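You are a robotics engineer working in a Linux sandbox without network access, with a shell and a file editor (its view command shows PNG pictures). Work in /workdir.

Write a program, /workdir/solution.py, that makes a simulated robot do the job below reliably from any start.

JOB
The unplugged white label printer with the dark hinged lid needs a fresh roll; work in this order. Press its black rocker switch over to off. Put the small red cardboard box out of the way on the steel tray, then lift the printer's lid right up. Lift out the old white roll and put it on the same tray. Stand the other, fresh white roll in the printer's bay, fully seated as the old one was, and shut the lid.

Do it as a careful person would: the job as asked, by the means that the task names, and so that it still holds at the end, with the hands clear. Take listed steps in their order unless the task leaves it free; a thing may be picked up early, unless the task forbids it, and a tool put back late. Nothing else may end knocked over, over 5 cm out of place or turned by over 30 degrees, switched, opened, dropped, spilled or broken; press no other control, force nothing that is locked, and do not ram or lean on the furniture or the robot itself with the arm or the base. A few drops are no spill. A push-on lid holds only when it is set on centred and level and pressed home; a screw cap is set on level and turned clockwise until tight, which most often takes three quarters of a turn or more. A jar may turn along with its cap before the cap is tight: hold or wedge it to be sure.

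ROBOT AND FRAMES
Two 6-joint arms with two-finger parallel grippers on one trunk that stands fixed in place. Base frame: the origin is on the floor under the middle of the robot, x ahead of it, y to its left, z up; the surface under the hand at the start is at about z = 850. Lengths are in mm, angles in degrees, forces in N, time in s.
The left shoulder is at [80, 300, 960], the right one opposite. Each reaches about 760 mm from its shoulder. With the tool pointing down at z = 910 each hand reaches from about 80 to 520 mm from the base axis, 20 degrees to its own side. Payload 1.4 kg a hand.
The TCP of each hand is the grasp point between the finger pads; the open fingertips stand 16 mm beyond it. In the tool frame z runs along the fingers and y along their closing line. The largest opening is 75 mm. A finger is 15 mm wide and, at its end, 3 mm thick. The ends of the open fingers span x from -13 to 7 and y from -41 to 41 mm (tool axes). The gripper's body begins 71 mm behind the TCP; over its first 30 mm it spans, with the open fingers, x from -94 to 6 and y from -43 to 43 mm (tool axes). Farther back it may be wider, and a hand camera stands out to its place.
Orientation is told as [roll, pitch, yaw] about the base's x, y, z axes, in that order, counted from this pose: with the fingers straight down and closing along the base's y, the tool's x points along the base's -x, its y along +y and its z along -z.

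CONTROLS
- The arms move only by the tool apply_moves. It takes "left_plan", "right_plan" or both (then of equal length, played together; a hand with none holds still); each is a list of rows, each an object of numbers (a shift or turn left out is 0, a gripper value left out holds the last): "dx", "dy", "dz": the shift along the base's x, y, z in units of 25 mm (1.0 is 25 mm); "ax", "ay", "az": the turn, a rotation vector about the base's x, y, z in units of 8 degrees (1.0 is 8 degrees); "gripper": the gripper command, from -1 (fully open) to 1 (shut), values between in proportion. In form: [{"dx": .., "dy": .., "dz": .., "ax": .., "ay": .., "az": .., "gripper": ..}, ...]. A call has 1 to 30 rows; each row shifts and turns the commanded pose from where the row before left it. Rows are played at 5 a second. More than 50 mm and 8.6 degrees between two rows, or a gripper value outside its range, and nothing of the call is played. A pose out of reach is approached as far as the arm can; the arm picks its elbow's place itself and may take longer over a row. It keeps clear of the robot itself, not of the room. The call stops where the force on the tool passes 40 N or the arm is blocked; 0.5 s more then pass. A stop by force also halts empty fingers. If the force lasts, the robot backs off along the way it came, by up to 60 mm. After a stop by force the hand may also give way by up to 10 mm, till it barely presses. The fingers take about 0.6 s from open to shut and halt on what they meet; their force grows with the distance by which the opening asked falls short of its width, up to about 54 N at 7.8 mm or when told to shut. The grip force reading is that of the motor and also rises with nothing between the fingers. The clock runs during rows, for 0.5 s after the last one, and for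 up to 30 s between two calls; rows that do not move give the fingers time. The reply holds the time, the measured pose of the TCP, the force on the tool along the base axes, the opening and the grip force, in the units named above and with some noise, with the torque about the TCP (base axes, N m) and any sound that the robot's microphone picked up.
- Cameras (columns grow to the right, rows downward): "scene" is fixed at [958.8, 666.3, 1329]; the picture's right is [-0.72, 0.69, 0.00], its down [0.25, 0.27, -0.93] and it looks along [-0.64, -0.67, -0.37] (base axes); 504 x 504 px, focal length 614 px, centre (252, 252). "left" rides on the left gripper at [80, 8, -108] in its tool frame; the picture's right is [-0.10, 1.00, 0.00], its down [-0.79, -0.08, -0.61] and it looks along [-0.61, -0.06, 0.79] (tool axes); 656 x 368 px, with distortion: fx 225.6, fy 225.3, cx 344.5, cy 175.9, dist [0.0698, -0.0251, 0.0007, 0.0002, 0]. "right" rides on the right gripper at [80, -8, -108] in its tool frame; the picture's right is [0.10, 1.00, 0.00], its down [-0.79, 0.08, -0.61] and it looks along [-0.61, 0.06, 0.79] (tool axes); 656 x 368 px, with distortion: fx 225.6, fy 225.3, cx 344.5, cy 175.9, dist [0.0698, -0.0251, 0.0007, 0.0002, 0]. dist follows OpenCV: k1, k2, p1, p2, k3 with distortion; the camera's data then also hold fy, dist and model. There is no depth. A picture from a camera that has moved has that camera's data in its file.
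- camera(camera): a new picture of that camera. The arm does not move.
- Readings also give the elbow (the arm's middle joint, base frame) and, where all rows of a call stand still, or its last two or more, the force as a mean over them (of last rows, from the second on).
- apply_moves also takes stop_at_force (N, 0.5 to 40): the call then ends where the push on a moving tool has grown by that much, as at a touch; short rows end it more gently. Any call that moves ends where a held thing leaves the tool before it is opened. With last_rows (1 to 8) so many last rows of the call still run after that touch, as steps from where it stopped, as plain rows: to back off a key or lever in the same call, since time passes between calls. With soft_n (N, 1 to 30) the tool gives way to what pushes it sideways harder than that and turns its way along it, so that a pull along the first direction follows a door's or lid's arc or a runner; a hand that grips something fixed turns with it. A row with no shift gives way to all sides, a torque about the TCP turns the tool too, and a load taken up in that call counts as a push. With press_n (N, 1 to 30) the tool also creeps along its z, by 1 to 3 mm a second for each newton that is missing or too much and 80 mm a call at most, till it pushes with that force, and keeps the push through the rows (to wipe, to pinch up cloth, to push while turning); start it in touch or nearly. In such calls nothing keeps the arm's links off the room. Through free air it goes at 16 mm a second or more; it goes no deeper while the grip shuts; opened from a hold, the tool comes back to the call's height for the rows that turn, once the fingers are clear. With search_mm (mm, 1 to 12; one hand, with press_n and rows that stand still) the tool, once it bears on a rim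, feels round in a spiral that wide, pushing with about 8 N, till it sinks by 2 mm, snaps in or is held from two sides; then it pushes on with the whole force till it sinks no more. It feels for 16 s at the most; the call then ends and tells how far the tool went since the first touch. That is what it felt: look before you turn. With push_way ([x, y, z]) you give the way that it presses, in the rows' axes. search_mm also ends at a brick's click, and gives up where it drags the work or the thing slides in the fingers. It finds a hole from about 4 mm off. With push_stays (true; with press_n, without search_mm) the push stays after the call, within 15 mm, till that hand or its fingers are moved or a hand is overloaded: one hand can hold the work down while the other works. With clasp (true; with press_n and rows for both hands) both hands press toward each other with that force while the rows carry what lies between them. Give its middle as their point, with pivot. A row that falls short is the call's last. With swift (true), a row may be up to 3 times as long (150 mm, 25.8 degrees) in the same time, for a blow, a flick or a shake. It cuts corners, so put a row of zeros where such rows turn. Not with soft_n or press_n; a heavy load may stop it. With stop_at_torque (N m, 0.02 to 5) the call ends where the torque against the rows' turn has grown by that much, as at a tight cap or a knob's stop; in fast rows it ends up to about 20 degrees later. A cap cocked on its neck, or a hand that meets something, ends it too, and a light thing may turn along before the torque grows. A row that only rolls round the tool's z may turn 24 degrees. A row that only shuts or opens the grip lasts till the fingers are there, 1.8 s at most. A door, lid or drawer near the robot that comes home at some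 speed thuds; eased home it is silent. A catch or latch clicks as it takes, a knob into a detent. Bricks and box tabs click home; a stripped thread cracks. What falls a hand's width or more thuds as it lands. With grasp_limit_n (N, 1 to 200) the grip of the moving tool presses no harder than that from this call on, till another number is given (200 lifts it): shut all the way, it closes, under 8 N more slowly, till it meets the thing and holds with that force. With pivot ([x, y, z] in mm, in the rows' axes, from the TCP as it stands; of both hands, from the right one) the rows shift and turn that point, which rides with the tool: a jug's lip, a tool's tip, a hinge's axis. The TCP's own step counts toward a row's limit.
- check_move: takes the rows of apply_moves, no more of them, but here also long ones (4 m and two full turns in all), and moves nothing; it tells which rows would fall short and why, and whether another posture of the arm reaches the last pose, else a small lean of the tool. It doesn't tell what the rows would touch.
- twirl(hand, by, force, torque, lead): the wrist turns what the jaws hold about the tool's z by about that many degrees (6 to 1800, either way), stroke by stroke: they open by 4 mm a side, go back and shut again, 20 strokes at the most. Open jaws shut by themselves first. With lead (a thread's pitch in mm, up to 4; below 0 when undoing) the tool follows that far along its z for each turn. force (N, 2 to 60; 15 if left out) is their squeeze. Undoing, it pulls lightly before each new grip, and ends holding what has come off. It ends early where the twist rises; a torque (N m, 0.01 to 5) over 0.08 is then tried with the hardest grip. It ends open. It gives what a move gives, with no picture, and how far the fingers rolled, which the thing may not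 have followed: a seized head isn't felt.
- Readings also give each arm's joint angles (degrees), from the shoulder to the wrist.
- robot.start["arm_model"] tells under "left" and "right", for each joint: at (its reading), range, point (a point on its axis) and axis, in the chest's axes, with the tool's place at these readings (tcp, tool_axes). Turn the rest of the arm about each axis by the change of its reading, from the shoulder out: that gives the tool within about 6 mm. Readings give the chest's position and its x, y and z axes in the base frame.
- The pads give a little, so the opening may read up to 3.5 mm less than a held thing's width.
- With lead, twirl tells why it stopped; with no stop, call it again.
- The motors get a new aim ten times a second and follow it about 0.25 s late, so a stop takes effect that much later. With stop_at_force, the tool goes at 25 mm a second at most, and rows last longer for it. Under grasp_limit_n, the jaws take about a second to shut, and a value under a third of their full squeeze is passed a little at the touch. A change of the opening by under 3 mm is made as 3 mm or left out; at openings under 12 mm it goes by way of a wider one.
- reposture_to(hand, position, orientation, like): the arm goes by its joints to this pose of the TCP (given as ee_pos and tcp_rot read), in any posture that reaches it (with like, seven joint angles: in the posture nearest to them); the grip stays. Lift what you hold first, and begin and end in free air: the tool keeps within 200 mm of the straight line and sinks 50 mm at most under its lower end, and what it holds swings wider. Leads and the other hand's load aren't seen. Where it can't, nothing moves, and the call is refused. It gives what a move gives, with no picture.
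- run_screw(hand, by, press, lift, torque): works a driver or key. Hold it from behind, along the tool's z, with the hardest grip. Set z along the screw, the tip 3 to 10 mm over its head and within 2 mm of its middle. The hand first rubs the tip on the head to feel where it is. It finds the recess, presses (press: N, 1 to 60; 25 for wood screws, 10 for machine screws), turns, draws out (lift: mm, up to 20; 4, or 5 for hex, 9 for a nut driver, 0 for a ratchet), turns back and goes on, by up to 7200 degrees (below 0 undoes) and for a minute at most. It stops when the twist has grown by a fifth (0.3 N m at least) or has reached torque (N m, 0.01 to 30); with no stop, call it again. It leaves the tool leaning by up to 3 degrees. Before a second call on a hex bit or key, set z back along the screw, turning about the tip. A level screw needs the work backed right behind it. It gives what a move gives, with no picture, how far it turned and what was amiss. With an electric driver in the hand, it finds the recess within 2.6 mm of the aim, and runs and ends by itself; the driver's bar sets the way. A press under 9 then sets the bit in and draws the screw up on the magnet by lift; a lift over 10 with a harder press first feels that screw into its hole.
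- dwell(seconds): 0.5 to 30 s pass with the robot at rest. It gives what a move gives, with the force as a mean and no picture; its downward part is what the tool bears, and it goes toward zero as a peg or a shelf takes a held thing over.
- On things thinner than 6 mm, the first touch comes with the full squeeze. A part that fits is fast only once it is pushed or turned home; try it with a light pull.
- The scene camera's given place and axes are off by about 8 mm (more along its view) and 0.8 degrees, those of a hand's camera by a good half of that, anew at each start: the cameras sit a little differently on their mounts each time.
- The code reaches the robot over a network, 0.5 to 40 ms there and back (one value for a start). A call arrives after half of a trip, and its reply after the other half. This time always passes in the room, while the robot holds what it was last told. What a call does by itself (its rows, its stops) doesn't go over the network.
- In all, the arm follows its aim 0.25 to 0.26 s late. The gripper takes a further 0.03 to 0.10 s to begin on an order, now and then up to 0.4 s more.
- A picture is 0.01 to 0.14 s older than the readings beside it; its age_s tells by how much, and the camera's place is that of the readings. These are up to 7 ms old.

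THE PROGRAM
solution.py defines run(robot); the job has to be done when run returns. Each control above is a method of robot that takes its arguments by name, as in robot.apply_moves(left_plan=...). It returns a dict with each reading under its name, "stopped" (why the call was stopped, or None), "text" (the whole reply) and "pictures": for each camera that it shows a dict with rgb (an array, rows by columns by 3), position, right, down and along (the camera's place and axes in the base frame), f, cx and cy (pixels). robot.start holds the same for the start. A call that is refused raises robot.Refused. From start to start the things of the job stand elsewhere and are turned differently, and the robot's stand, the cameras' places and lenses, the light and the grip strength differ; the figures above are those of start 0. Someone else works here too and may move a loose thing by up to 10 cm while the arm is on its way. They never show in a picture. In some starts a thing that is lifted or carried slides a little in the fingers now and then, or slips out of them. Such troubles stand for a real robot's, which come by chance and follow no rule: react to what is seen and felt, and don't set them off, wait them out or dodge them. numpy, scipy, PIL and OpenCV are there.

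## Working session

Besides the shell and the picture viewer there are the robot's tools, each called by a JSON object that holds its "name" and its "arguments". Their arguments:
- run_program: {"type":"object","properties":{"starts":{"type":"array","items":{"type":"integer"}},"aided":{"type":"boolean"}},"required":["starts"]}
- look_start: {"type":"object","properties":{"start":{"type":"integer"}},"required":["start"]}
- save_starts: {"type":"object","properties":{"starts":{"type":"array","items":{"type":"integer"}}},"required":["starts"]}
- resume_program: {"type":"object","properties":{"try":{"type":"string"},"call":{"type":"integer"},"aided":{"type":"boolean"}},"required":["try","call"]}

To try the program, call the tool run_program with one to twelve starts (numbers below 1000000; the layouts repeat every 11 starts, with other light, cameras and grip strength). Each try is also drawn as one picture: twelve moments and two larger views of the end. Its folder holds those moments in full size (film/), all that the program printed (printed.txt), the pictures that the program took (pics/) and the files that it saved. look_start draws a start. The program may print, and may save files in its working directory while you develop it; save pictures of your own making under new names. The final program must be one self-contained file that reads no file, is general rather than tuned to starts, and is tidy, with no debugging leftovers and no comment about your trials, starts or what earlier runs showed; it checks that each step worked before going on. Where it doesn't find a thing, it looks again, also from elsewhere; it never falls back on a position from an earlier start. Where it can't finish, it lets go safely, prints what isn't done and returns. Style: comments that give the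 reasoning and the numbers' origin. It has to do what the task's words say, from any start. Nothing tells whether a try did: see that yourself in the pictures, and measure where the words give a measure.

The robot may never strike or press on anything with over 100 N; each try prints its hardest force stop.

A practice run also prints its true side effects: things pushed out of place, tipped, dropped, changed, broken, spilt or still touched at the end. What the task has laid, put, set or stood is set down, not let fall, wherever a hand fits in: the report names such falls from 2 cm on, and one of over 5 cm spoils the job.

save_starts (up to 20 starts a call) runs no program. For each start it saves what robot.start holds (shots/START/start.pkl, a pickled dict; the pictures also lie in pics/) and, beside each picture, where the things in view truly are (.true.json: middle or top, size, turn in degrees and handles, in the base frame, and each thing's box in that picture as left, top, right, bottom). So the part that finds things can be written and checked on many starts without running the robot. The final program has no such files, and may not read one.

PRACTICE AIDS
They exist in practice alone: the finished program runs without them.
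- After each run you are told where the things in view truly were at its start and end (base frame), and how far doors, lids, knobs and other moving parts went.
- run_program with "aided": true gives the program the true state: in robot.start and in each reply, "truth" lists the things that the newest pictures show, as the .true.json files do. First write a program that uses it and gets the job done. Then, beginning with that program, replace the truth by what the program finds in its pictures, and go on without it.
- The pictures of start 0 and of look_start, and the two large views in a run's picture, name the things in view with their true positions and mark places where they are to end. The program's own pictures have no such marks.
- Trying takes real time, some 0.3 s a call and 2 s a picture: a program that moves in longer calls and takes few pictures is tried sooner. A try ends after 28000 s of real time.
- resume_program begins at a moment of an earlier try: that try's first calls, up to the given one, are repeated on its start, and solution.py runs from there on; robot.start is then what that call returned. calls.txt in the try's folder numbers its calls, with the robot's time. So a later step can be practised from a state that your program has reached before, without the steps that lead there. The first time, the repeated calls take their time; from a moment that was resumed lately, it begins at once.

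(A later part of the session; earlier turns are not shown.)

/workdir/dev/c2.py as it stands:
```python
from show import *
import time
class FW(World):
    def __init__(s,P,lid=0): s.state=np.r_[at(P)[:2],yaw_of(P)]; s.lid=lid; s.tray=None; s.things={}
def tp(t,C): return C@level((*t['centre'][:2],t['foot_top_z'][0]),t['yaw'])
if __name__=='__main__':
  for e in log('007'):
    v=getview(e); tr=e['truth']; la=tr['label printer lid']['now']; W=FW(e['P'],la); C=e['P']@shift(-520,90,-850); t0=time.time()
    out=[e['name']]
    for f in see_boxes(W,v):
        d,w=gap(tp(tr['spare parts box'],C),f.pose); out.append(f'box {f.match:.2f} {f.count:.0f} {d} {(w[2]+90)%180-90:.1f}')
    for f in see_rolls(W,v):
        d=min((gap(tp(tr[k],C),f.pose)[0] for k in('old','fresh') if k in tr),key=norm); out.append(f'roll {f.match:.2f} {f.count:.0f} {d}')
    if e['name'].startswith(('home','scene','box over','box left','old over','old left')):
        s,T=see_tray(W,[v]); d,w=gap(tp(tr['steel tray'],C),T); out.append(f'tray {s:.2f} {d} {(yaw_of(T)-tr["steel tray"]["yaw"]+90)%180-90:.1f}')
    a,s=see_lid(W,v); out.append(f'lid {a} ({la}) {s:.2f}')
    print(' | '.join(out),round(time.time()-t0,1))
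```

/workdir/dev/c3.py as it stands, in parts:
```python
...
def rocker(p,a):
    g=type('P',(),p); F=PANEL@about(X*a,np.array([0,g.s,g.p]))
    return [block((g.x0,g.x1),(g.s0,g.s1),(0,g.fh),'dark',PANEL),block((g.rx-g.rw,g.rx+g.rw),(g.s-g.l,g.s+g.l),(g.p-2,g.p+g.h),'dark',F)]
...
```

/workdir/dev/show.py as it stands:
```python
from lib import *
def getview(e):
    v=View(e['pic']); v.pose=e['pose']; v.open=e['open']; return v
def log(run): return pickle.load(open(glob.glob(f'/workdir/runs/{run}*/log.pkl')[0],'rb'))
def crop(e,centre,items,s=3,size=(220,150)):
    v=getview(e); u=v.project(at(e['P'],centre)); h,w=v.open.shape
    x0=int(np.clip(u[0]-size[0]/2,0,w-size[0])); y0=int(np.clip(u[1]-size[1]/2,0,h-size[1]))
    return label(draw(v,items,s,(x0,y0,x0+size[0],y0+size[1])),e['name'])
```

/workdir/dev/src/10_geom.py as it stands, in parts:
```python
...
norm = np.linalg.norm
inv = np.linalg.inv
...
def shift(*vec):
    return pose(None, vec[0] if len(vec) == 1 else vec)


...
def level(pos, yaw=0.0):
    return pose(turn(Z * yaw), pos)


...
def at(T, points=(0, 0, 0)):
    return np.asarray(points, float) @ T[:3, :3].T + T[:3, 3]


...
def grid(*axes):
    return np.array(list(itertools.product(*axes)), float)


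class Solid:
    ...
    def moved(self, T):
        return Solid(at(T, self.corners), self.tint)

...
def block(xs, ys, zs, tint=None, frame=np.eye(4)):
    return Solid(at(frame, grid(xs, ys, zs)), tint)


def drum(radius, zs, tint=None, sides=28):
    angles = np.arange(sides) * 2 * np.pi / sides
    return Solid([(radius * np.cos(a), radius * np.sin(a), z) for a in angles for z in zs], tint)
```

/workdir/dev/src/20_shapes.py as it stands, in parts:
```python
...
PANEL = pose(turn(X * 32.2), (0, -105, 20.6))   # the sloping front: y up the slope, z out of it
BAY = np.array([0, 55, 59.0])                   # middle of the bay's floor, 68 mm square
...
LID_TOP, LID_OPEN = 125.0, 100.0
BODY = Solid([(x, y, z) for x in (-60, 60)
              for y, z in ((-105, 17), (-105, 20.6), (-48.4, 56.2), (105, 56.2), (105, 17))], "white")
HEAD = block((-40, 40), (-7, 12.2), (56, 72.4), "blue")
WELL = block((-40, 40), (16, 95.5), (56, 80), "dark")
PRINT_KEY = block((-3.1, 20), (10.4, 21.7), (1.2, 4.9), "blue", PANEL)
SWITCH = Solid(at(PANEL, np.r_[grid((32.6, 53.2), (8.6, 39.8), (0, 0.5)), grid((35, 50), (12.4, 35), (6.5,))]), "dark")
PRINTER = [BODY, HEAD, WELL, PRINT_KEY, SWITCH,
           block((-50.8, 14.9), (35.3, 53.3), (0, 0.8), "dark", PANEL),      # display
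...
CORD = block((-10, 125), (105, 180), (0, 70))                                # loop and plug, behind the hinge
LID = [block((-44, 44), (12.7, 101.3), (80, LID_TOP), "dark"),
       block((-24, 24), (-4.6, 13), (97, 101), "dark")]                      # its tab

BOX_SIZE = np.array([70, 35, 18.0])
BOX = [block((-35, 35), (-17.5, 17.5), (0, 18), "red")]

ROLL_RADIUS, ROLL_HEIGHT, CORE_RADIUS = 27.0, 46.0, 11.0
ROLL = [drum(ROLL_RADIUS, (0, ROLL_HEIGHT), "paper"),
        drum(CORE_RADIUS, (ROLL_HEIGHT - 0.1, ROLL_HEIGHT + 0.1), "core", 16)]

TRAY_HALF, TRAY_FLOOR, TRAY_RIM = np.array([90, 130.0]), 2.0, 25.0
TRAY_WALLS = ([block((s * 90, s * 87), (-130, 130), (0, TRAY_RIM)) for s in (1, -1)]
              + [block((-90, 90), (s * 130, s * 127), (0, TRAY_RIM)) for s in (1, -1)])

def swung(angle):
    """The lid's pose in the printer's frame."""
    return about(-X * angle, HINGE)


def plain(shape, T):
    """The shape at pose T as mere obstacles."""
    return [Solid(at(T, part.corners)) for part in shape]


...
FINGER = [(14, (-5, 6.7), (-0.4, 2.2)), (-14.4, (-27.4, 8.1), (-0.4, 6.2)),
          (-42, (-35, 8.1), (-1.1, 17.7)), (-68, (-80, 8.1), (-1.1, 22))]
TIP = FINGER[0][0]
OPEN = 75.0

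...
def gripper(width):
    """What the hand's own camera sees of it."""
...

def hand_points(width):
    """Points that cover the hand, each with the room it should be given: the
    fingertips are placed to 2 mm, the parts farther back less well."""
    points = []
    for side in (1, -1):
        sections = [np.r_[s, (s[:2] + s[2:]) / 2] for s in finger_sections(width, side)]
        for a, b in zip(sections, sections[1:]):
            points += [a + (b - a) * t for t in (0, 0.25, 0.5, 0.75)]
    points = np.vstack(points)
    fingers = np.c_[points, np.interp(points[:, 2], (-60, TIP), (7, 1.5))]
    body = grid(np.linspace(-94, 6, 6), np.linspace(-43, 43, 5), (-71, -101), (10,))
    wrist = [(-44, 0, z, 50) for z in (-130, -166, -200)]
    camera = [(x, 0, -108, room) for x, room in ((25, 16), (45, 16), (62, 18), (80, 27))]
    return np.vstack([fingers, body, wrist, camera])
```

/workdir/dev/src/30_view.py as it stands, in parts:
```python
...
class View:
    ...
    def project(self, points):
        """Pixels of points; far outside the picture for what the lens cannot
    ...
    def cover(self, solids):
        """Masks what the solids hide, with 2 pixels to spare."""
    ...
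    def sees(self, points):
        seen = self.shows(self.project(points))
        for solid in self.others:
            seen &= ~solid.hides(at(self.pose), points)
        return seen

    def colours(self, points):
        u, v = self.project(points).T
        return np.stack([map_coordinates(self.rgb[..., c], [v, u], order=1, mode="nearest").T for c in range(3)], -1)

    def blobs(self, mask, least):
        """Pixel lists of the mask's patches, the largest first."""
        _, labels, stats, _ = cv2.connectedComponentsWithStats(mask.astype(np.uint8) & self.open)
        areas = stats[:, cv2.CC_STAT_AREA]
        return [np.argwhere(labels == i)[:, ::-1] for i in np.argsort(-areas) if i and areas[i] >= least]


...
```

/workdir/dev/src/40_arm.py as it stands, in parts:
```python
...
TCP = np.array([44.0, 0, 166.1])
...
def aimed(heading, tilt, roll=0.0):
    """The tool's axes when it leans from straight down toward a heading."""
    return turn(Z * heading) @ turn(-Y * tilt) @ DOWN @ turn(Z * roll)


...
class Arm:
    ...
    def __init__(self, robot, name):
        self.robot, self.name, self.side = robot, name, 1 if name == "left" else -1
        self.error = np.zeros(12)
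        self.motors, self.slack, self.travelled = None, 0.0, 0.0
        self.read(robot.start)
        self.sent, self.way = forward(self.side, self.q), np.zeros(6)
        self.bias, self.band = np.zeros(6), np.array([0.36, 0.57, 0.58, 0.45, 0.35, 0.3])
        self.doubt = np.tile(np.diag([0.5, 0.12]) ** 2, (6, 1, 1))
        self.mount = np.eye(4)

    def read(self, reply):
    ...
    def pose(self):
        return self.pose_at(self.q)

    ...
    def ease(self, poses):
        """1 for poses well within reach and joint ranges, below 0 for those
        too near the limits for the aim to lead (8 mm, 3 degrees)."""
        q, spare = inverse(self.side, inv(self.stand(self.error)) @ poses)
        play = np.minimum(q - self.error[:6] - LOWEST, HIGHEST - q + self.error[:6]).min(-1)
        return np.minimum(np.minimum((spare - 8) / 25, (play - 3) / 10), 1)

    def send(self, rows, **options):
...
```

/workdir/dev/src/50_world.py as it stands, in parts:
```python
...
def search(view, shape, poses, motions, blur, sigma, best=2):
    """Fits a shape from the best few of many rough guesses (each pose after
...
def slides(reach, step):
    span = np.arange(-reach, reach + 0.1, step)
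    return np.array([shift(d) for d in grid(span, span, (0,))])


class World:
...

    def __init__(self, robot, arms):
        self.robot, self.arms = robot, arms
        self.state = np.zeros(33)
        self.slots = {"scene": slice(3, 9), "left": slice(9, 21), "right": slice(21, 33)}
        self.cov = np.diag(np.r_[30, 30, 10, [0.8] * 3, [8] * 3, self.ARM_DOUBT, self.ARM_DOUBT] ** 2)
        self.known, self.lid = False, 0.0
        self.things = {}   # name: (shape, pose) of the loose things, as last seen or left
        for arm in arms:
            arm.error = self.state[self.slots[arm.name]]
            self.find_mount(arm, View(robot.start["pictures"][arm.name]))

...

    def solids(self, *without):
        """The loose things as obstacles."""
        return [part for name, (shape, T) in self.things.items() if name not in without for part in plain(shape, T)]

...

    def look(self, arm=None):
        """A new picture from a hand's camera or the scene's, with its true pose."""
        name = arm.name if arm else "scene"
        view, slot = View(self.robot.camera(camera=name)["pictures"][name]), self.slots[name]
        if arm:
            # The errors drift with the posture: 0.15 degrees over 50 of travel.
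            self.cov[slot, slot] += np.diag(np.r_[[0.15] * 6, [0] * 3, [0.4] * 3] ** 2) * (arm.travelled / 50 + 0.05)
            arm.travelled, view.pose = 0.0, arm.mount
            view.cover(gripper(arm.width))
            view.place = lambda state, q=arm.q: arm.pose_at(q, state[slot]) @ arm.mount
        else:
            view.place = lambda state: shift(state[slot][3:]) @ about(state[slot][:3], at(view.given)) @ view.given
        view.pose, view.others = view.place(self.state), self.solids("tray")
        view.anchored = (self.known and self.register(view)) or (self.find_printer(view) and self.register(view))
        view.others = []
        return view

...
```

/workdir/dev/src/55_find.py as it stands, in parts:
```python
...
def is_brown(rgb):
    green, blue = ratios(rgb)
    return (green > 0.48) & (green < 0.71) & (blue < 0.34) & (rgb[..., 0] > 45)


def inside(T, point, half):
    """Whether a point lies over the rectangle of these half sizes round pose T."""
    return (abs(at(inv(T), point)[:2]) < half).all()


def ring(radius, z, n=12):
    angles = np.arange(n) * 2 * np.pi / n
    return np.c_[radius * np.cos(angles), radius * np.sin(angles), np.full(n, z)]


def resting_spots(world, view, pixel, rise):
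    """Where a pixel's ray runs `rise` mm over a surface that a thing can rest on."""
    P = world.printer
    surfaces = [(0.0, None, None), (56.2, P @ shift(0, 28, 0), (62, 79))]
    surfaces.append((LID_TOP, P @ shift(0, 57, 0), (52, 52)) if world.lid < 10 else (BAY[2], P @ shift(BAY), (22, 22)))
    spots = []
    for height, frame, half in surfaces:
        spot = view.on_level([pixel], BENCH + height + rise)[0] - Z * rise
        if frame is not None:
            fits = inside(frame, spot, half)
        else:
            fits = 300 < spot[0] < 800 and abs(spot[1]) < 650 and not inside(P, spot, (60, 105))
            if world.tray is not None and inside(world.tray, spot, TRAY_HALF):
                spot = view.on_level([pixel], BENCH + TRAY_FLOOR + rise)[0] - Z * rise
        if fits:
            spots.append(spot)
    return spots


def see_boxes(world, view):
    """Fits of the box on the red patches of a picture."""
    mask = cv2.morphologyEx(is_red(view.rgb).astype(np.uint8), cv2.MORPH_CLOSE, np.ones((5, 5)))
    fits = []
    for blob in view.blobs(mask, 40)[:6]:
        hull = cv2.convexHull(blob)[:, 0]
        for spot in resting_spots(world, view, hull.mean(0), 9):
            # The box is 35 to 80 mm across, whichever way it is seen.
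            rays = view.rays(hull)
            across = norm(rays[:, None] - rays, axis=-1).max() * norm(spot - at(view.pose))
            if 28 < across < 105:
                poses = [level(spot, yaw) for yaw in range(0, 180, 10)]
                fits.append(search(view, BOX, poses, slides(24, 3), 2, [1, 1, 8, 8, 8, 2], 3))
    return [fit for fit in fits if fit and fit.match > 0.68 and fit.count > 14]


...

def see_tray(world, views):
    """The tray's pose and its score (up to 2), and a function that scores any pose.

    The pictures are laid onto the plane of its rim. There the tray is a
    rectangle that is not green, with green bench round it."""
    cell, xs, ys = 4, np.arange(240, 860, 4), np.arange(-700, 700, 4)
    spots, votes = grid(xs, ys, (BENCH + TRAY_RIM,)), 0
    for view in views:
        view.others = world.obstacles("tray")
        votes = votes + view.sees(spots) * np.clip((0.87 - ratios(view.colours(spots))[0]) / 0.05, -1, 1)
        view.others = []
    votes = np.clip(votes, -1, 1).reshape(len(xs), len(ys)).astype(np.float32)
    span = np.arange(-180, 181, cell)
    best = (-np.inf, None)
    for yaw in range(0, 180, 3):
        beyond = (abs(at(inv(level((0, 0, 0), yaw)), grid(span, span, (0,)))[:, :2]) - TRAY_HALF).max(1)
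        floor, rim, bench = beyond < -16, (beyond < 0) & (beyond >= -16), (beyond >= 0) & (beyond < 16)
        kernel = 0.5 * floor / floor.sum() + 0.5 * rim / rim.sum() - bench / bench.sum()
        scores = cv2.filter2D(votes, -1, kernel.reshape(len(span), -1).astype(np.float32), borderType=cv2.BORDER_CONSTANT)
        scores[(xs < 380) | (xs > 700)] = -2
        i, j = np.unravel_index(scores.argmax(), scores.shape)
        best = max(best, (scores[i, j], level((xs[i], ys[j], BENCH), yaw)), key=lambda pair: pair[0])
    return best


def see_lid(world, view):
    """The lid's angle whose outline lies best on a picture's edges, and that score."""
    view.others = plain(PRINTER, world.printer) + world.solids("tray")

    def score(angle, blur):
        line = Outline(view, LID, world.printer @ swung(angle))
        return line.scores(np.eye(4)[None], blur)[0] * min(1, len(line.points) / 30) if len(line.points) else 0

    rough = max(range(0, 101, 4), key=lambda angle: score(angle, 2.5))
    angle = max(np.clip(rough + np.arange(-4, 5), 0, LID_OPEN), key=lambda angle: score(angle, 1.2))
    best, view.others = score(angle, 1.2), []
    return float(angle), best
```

View /workdir/pics/m.png

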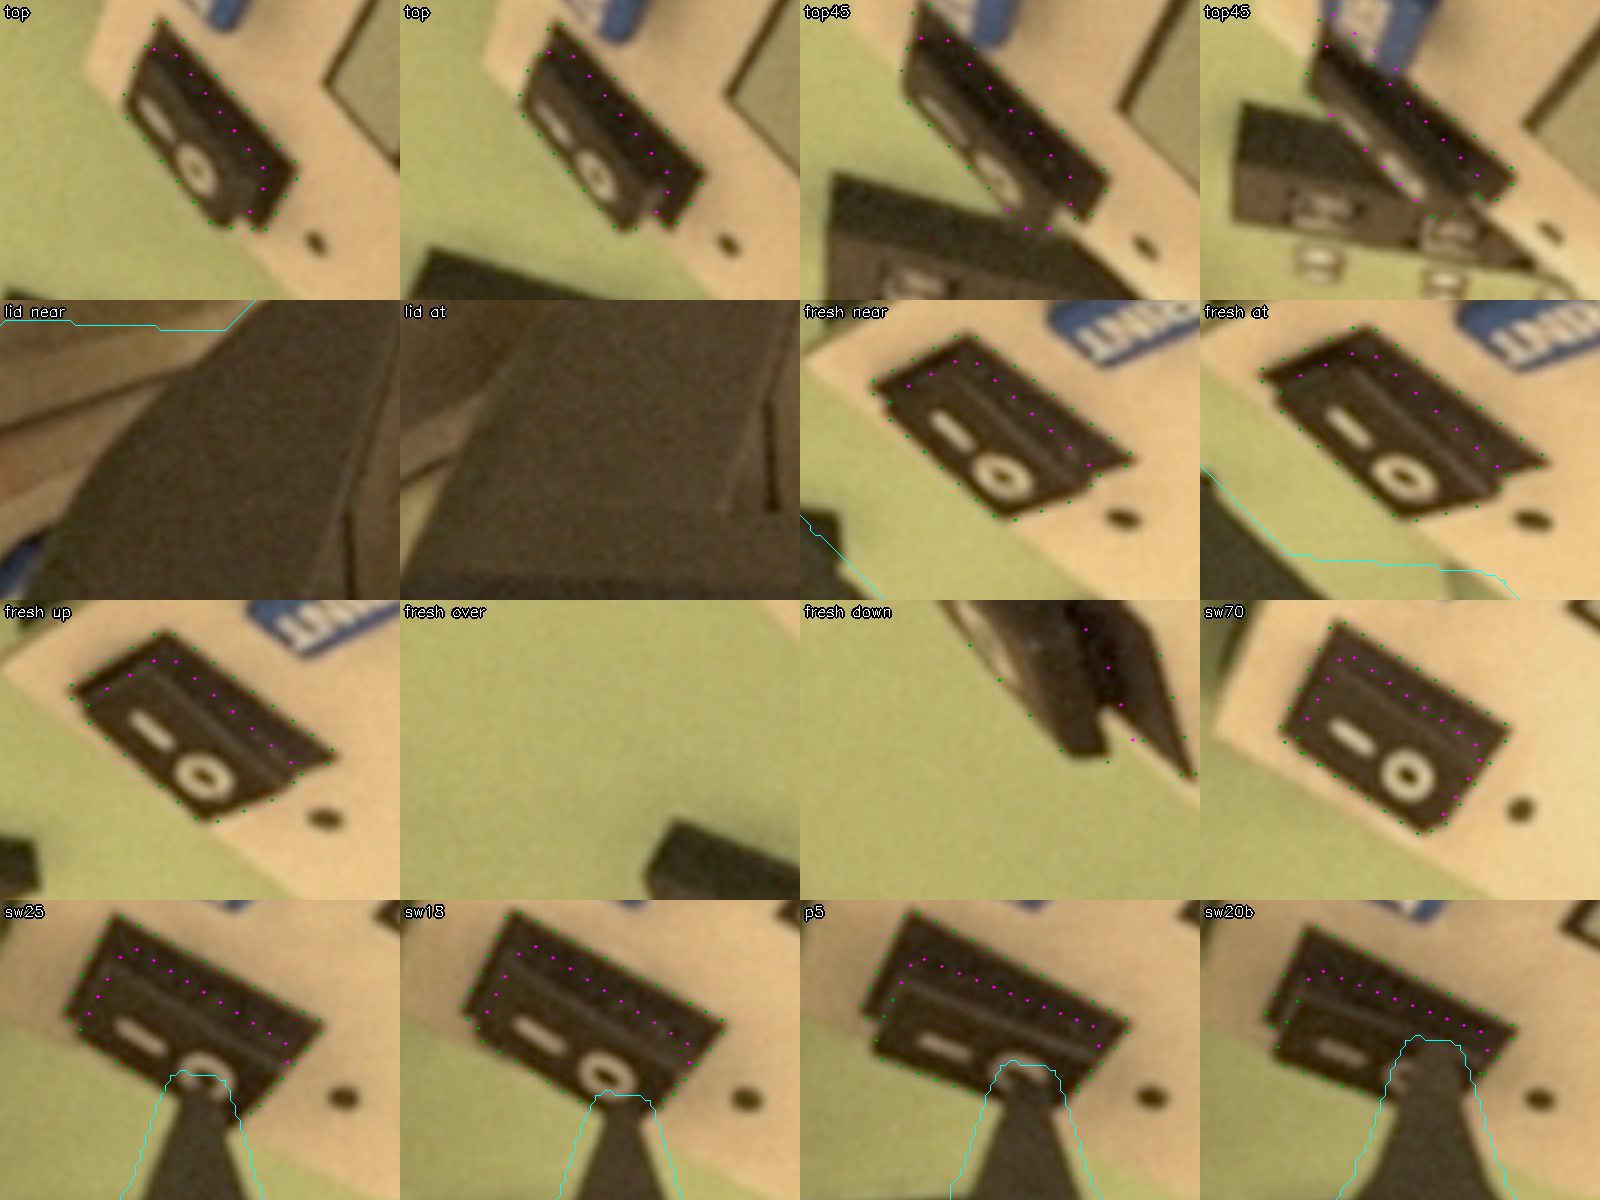

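```bash
cd /workdir/dev && python3 - <<'E'
p='src/20_shapes.py'; s=open(p).read()
s=s.replace('''LID = [block((-44, 44), (12.7, 101.3), (80, LID_TOP), "dark"),
       block((-24, 24), (-4.6, 13), (97, 101), "dark")]                      # its tab''','''HOOD = block((-44, 44), (13, 99.5), (82, 124.5), "dark")
TAB = block((-24, 24), (-4.7, 14), (98, 102), "dark")
LID = [HOOD, TAB]''')
s=s.replace('''BOX_SIZE = np.array([70, 35, 18.0])
BOX = [block((-35, 35), (-17.5, 17.5), (0, 18), "red")]''','''BOX = [block((-34.8, 34.8), (-17.3, 17.3), (0.3, 17.5), "red")]   # 70 x 35 x 18 with soft edges''')
s=s.replace('''ROLL_RADIUS, ROLL_HEIGHT, CORE_RADIUS = 27.0, 46.0, 11.0
ROLL = [drum(ROLL_RADIUS, (0, ROLL_HEIGHT), "paper"),
        drum(CORE_RADIUS, (ROLL_HEIGHT - 0.1, ROLL_HEIGHT + 0.1), "core", 16)]''','''ROLL_HEIGHT, CORE_RADIUS = 45.6, 11.0
ROLL = [drum(27.2, (0.5, 45), "paper"), drum(CORE_RADIUS, (ROLL_HEIGHT - 0.1, ROLL_HEIGHT + 0.1), "core", 16)]''')
s=s.replace("block((s * 90, s * 87), (-130, 130), (0, TRAY_RIM))","block((s * 94, s * 83), (-134, 134), (0, TRAY_RIM))").replace("block((-90, 90), (s * 130, s * 127), (0, TRAY_RIM))","block((-94, 94), (s * 134, s * 123), (0, TRAY_RIM))")
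s=s.replace('''TRAY_WALLS = (''','''# The walls are thin; they count as thick as their place is unsure.
TRAY_WALLS = (''')
s=s.replace('''PRINTER = [BODY''','''ROCKER = np.array([42.7, 24.3, 7.3])            # middle of its face on the panel; I below it, O above
PRINTER = [BODY''')
s=s.replace('''TIP = FINGER[0][0]
''','''TIP = 15.0   # where the fingertips touch, 1 mm beyond their dark outline
''')
s=s.replace('''def hand_points(width):''','''def tip_corners(rot, width=0.0):
    """The corners of both fingertips, from the TCP, for the tool's axes `rot`."""
    return at(pose(rot), grid((-6, 7), (-width / 2 - 2.5, width / 2 + 2.5), (TIP,)))


def hand_points(width):''')
open(p,'w').write(s)

p='src/50_world.py'; s=open(p).read()
s=s.replace('''        self.known, self.lid = False, 0.0
        self.things = {}   # name: (shape, pose) of the loose things, as last seen or left
''','''        self.known, self.lid, self.tray, self.things = False, 0.0, None, things
''').replace("def __init__(self, robot, arms):","def __init__(self, robot, arms, things):")
a=s.index("    def solids(self"); b=s.index("    def look(self")
s=s[:a]+'''    def loose(self, but=None):
        """The loose things as obstacles, where they were last seen or put."""
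        return [part for thing in self.things if thing is not but and thing.pose is not None
                for part in plain(thing.shape[:1], thing.pose)]

    def fixed(self):
        return plain([BODY, HEAD, WELL, PRINT_KEY, SWITCH, CORD], self.printer) if self.known else []

    def obstacles(self, but=None):
        lid = plain(LID, self.printer @ swung(self.lid)) if self.known else []
        return self.fixed() + lid + self.loose(but) + ([] if self.tray is None else plain(TRAY_WALLS, self.tray))

'''+s[b:]
s=s.replace('''        view.pose, view.others = view.place(self.state), self.solids("tray")
''','''        view.pose, view.others = view.place(self.state), self.loose()
''')
s=s.replace('''            view.cover(gripper(arm.width))
''','''            view.cover(gripper(arm.width))
            if arm.load:
                arm.load.pose = arm.pose @ inv(arm.hold)
''')
open(p,'w').write(s)

p='src/40_arm.py'; s=open(p).read()
s=s.replace('''        self.mount = np.eye(4)
''','''        self.mount = np.eye(4)              # the camera in the tool's frame
        self.load, self.hold = None, None   # the thing in the hand, and the tool in that thing's frame
        self.home = pose(aimed(0, 15), (350, 300 * self.side, 1030))
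''')
s=s.replace('''        return np.minimum(np.minimum((spare - 8) / 25, (play - 3) / 10), 1)
''','''        twist = abs(q[..., 4] - 90) + abs(q[..., 5]) / 2
        return np.minimum(np.minimum((spare - 8) / 25, (play - 3) / 10), 1) * (1 - twist / 1000)
''').replace('''        too near the limits for the aim to lead (8 mm, 3 degrees)."""''','''        too near the limits for the aim to lead (8 mm, 3 degrees). A twisted
        wrist costs a little."""''')
open(p,'w').write(s)

p='src/55_find.py'; s=open(p).read()
s=s.replace('''def see_boxes(world, view):''','''def overlap(view, solid, pixels):
    """Intersection over union of a solid's visible silhouette and the hull of some pixels."""
    masks = np.zeros((2, *view.open.shape), np.uint8)
    for mask, points in zip(masks, (np.rint(view.project(solid.corners)), pixels)):
        cv2.fillConvexPoly(mask, cv2.convexHull(points.astype(np.int32)), 1)
    masks &= view.open
    return masks.all(0).sum() / masks.any(0).sum()


def best_of(fits):
    """The best fit as a list, which is empty if there is none."""
    return sorted(filter(None, fits), key=lambda fit: -fit.match)[:1]


def see_boxes(world, view):''')
a=s.index("    fits = []\n    for blob in view.blobs(mask, 40)"); b=s.index("def see_tray")
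s=s[:a]+'''    found = []
    for blob in view.blobs(mask, 40)[:6]:
        hull, fits = cv2.convexHull(blob)[:, 0], []
        rays = view.rays(hull)
        for spot in resting_spots(world, view, hull.mean(0), 9):
            # The box is 35 to 80 mm across, whichever way it is seen.
            if 28 < norm(rays[:, None] - rays, axis=-1).max() * norm(spot - at(view.pose)) < 130:
                poses = [level(spot, yaw) for yaw in range(0, 180, 10)]
                fits.append(search(view, BOX, poses, slides(24, 3), 2, [1, 1, 8, 8, 8, 2], 3))
        found += best_of(fit for fit in fits if fit and fit.match > 0.68 and fit.count > 14 and fit.share > 0.5
                         and overlap(view, BOX[0].moved(fit.pose), hull) > (0.55 if fit.match > 0.85 else 0.72))
    return found


def see_rolls(world, view):
    """Fits of a roll on the brown patches that have a core's size and a white ring."""
    found = []
    for blob in view.blobs(is_brown(view.rgb), 12)[:40]:
        fits = []
        for spot in resting_spots(world, view, blob.mean(0), ROLL_HEIGHT):
            T = level(spot)
            if at(view.pose)[2] < spot[2] + ROLL_HEIGHT or overlap(view, ROLL[1].moved(T), blob) < 0.5:
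                continue
            around = at(T, ring(20, ROLL_HEIGHT))
            around = view.colours(around[view.sees(around)])
            core = view.rgb[blob[:, 1], blob[:, 0]].mean(0)
            if len(around) >= 4 and (around[:, 2] > 1.5 * core[2]).mean() > 0.7:
                fits.append(search(view, ROLL, [T], slides(9, 1.5), 1.5, [1, 1, 1, 6, 6, 2.5]))
        found += best_of(fit for fit in fits if fit and fit.match > 0.45 and fit.count > 12)
    return found


def see_rocker(world, view):
    """The rocker's angle, +7 when on and -7 when off, or None if it cannot be told.

    Its O and I lie 12 mm apart; seen from the side, the one that stands
    higher seems shifted across the rocker."""
    F, across = world.printer @ PANEL, []
    eye = at(inv(F), at(view.pose)) - ROCKER
    for up in (-6, 6):
        patch = ROCKER + grid(np.arange(-4.5, 4.6, 0.5), np.arange(-4, 4.1, 0.5) + up, (0,))
        light = view.colours(at(F, patch))[:, 0]
        if not view.sees(at(F, patch)).all() or np.ptp(light) < 30 or abs(eye[0]) < 0.4 * eye[2]:
            return None
        weight = np.maximum(light - (light.min() + light.max()) / 2, 0)
        across.append(weight @ patch[:, 0] / weight.sum())
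    return np.degrees((across[0] - across[1]) * eye[2] / eye[0] / 12)


'''+s[b:]
s=s.replace('''"""The tray's pose and its score (up to 2), and a function that scores any pose.
''','''"""The tray's best score (up to 2) and pose.
''').replace('''view.others = world.obstacles("tray")''','''view.others = world.fixed() + plain(LID, world.printer @ swung(world.lid)) + world.loose()''')
s=s.replace('''world.solids("tray")''','''world.loose()''').replace("np.arange(-4, 5), 0, LID_OPEN)","np.arange(-4, 5), -2, LID_OPEN + 4)")
s=s.replace('''    spots = []
    for height, frame, half in surfaces:''','''    spots = []
    for height, frame, half in surfaces:''').replace('''            fits = inside(frame, spot, half)
''','''            fits = inside(frame, spot, half) and (height > 57 or not inside(P @ shift(BAY), spot, (40, 40)))
''')
open(p,'w').write(s)
p='c2.py'; s=open(p).read()
s=s.replace("s.things={}","s.things=[]; s.known=True").replace("    a,s=see_lid(W,v)","    r=see_rocker(W,v); out+=[f'rocker {r:.1f} ({tr[\"label printer power switch\"][\"now\"]})'] if r else []\n    a,s=see_lid(W,v)").replace("log('007')","log('007')+log('006')")
open(p,'w').write(s)
E
python3 c2.py
```

```text
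scene | box 0.79 26 [-2.4  7.2 -0.6] 0.4 | roll 0.98 57 [ 0.9 -0.8 -0.4] | tray 0.95 [-3.2  5.6  0. ] 0.0 | lid 35.0 (-0.0) 0.07 1.1
homeR | roll 0.90 45 [ 3.2 -1.6  0.1] | tray 0.61 [ 0.6 -0.2  0. ] 0.0 | lid 5.0 (-0.0) 0.38 0.9
homeL | box 0.79 15 [ 3.5 -4.1 -1.3] -0.3 | tray 1.43 [-2.7  0.6  0. ] 0.0 | lid 0.0 (-0.0) 0.29 1.0
top | roll 0.88 31 [ 0.8 -0.6 -0.1] | rocker 6.0 (7.0) | lid 16.0 (-0.0) 0.24 0.3
top | roll 0.80 27 [ 1.5 -1.   0.1] | rocker 4.3 (7.0) | lid 8.0 (-0.0) 0.37 0.3
top45 | rocker 2.9 (7.0) | lid 8.0 (-0.0) 0.35 0.2
top45 | rocker 1.3 (7.0) | lid 11.0 (-0.0) 0.41 0.2
bench | box 0.89 24 [-35.7 -51.6   0.5] 72.5 | lid 4.0 (-0.0) 0.30 0.3
bench | lid 0.0 (-0.0) 0.28 0.2
box hover | box 0.96 58 [ 0.7  0.1 -1.1] -0.1 | roll 0.88 42 [ 0.6 -4.9  0. ] | lid 6.0 (-0.0) 0.39 0.2
box near | box 0.94 64 [ 0.7  0.1 -1.5] 0.0 | roll 0.72 36 [ 0.6 -4.3 -0.2] | lid 0.0 (-0.0) 0.52 0.4
box at | box 1.00 74 [ 0.6 -0.1 -1.1] 0.1 | roll 0.58 29 [ 1.1 -2.8 -0.4] | lid 0.0 (-0.0) 0.42 0.3
box up | roll 0.74 37 [ 1.4 -5.3 -1.3] | lid 0.0 (-0.0) 0.48 0.2
box over | tray 0.78 [-7.9  0.4  0. ] 0.0 | lid -2.0 (-0.0) 0.00 0.7
box down | box 1.00 56 [ 0.9  0.1 -1.2] 0.5 | lid -2.0 (-0.0) 0.00 0.3
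box left | box 1.00 58 [-0.2 -0.2 -1.8] -0.0 | tray 1.06 [-7.9  0.4  0. ] 0.0 | lid 8.0 (-0.0) 0.16 1.1
lid hover | lid 0.0 (-0.0) 0.57 0.2
lid near | lid 0.0 (-0.0) 0.56 0.3
lid at | lid 1.0 (-0.0) 0.59 0.2
lid 25 | roll 0.91 52 [ 3.1 -3.7 -0.2] | rocker 1.2 (7.0) | lid 21.0 (20.6) 0.58 0.4
wide | roll 0.92 52 [ 2.7 -3.9 -0.4] | rocker 1.0 (7.0) | lid 21.0 (20.6) 0.64 0.3
lid 50 | roll 0.89 37 [ 2.6 -4.2 -1. ] | rocker 0.5 (7.0) | lid 48.0 (47.5) 0.57 0.3
wide | roll 0.90 50 [-0.2  0.4  0.4] | roll 0.90 37 [ 2.8 -3.9 -0.8] | rocker 0.9 (7.0) | lid 48.0 (47.5) 0.62 0.2
lid 80 | roll 0.89 34 [-0.  -1.5  0.7] | roll 1.00 15 [ 1.7 -5.9  0.1] | lid 79.0 (79.8) 0.55 0.2
wide | roll 0.92 35 [-0.3 -1.6  0.7] | roll 1.00 15 [ 1.7 -6.4 -0.1] | lid 79.0 (79.8) 0.58 0.4
lid 100 | roll 0.88 30 [ 3.9 -3.3  0.9] | lid 95.0 (95.8) 0.50 0.3
lid 104 | roll 0.90 26 [ 5.2 -5.1  0.3] | lid 95.0 (97.1) 0.59 0.2
lid 100 | roll 0.90 28 [ 7.4 -5.3  0.2] | lid 97.0 (98.3) 0.51 0.2
lid left | roll 0.86 37 [ 5.7 -3.9  0.4] | lid 99.0 (100.0) 0.50 0.4
scene open | roll 1.00 58 [ 1.  -0.9 -0.3] | roll 0.95 55 [-1.6  3.7  0. ] | tray 0.62 [-3.7  4.2  0. ] 0.0 | lid 92.0 (100.0) 0.44 1.0
home open | roll 0.82 39 [ 4.9  6.  -1.5] | roll 0.91 41 [ 2.1 -1.  -0.6] | tray 0.60 [  28.2 -323.8    0. ] 27.0 | rocker 2.2 (7.0) | lid 100.0 (99.3) 0.45 0.9
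scene open2 | roll 0.98 57 [ 1.  -1.  -0.3] | roll 0.93 54 [-1.8  4.2 -0.3] | tray 0.63 [-3.8  4.1  0. ] 0.0 | lid 92.0 (99.3) 0.47 0.9
old hover | roll 0.73 55 [1.5 0.7 0.8] | roll 0.79 41 [ 2.4 -4.4 -0.6] | rocker 0.1 (7.0) | lid 101.0 (99.3) 0.42 0.2
old near | roll 0.83 35 [ 0.3 -3.7  0. ] | lid 98.0 (99.7) 0.35 0.2
old at | roll 0.86 34 [ 1.2 -2.8 -0.1] | lid 99.0 (100.0) 0.33 0.2
old up | roll 0.91 30 [ 0.9 -3.8 -0.3] | lid 99.0 (100.0) 0.48 0.2
old over | box 0.87 43 [ 2.2  1.9 -0.3] -0.3 | tray 0.94 [2.9 0.6 0. ] 0.0 | lid 98.0 (100.0) 0.52 0.8
old down | lid 95.0 (100.0) 0.40 0.2
old left | box 0.68 27 [ 8.6  5.  -1.9] -1.8 | roll 0.59 45 [ 7.6 -1.3 -0.4] | tray 1.14 [6.9 0.6 0. ] 3.0 | rocker 5.3 (7.0) | lid 98.0 (100.0) 0.44 0.8
fresh hover | roll 0.93 63 [ 1.5 -1.5  0.2] | rocker 6.5 (7.0) | lid 95.0 (100.0) 0.33 0.3
fresh near | box 0.71 21 [ 189.6 -594.5   -2.3] -7.2 | roll 0.75 66 [ 1.1 -1.6  0.8] | rocker 5.1 (7.0) | lid 12.0 (100.0) 0.08 0.3
fresh at | roll 0.76 74 [ 1.3 -1.7  0.9] | rocker 5.2 (7.0) | lid 16.0 (100.0) 0.03 0.4
fresh up | rocker 5.9 (7.0) | lid 16.0 (100.0) 0.08 0.2
fresh over | roll 0.63 35 [ 1.9 13.5 -2.8] | lid 104.0 (100.0) 0.20 0.3
fresh down | roll 0.55 29 [ 1.9 15.8 -2.2] | lid 104.0 (100.0) 0.33 0.2
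fresh left | roll 0.92 63 [0.2 1.5 0.9] | roll 0.62 32 [ 1.6 12.  -2.7] | lid 104.0 (100.0) 0.53 0.3
scene | box 0.79 26 [-2.4  7.2 -0.6] 0.4 | roll 0.98 57 [ 0.9 -0.8 -0.4] | tray 0.95 [-3.2  5.6  0. ] 0.0 | lid 35.0 (-0.0) 0.07 0.9
homeR | roll 0.96 49 [ 3.8 -1.5  0. ] | tray 0.62 [ 0.6 -0.3  0. ] 0.0 | lid 5.0 (-0.0) 0.38 1.0
homeL | tray 1.41 [-1.9  0.4  0. ] 0.0 | lid 3.0 (-0.0) 0.31 1.1
sw70 | roll 0.96 52 [-0.2 -1.9  0.4] | rocker 6.4 (7.0) | lid 14.0 (-0.0) 0.52 0.3
sw25 | roll 0.88 72 [-0.4 -2.4  1.4] | lid 12.0 (-0.0) 0.21 0.4
sw18 | roll 0.93 62 [-0.4 -2.1  1. ] | lid 12.0 (-0.0) 0.27 0.3
p5 | roll 0.91 62 [ 0.2 -1.6  1.1] | lid 0.0 (-0.0) 0.36 0.4
sw20b | roll 0.90 76 [-0.2 -2.7  1.8] | lid 13.0 (-0.0) 0.21 0.3
sw70b | roll 0.95 55 [-0.6 -1.9  0.9] | rocker -6.1 (-7.0) | lid 14.0 (-0.0) 0.55 0.3
tab0 | lid 0.0 (-0.0) 0.74 0.3
tab1 | lid 0.0 (-0.0) 0.46 0.2
tab2 | box 0.79 15 [ 190.  -263.5 -124. ] 43.0 | roll 0.57 23 [ 3.9 -3.9 -0. ] | rocker -2.2 (-7.0) | lid 0.0 (-0.0) 0.52 0.3
```

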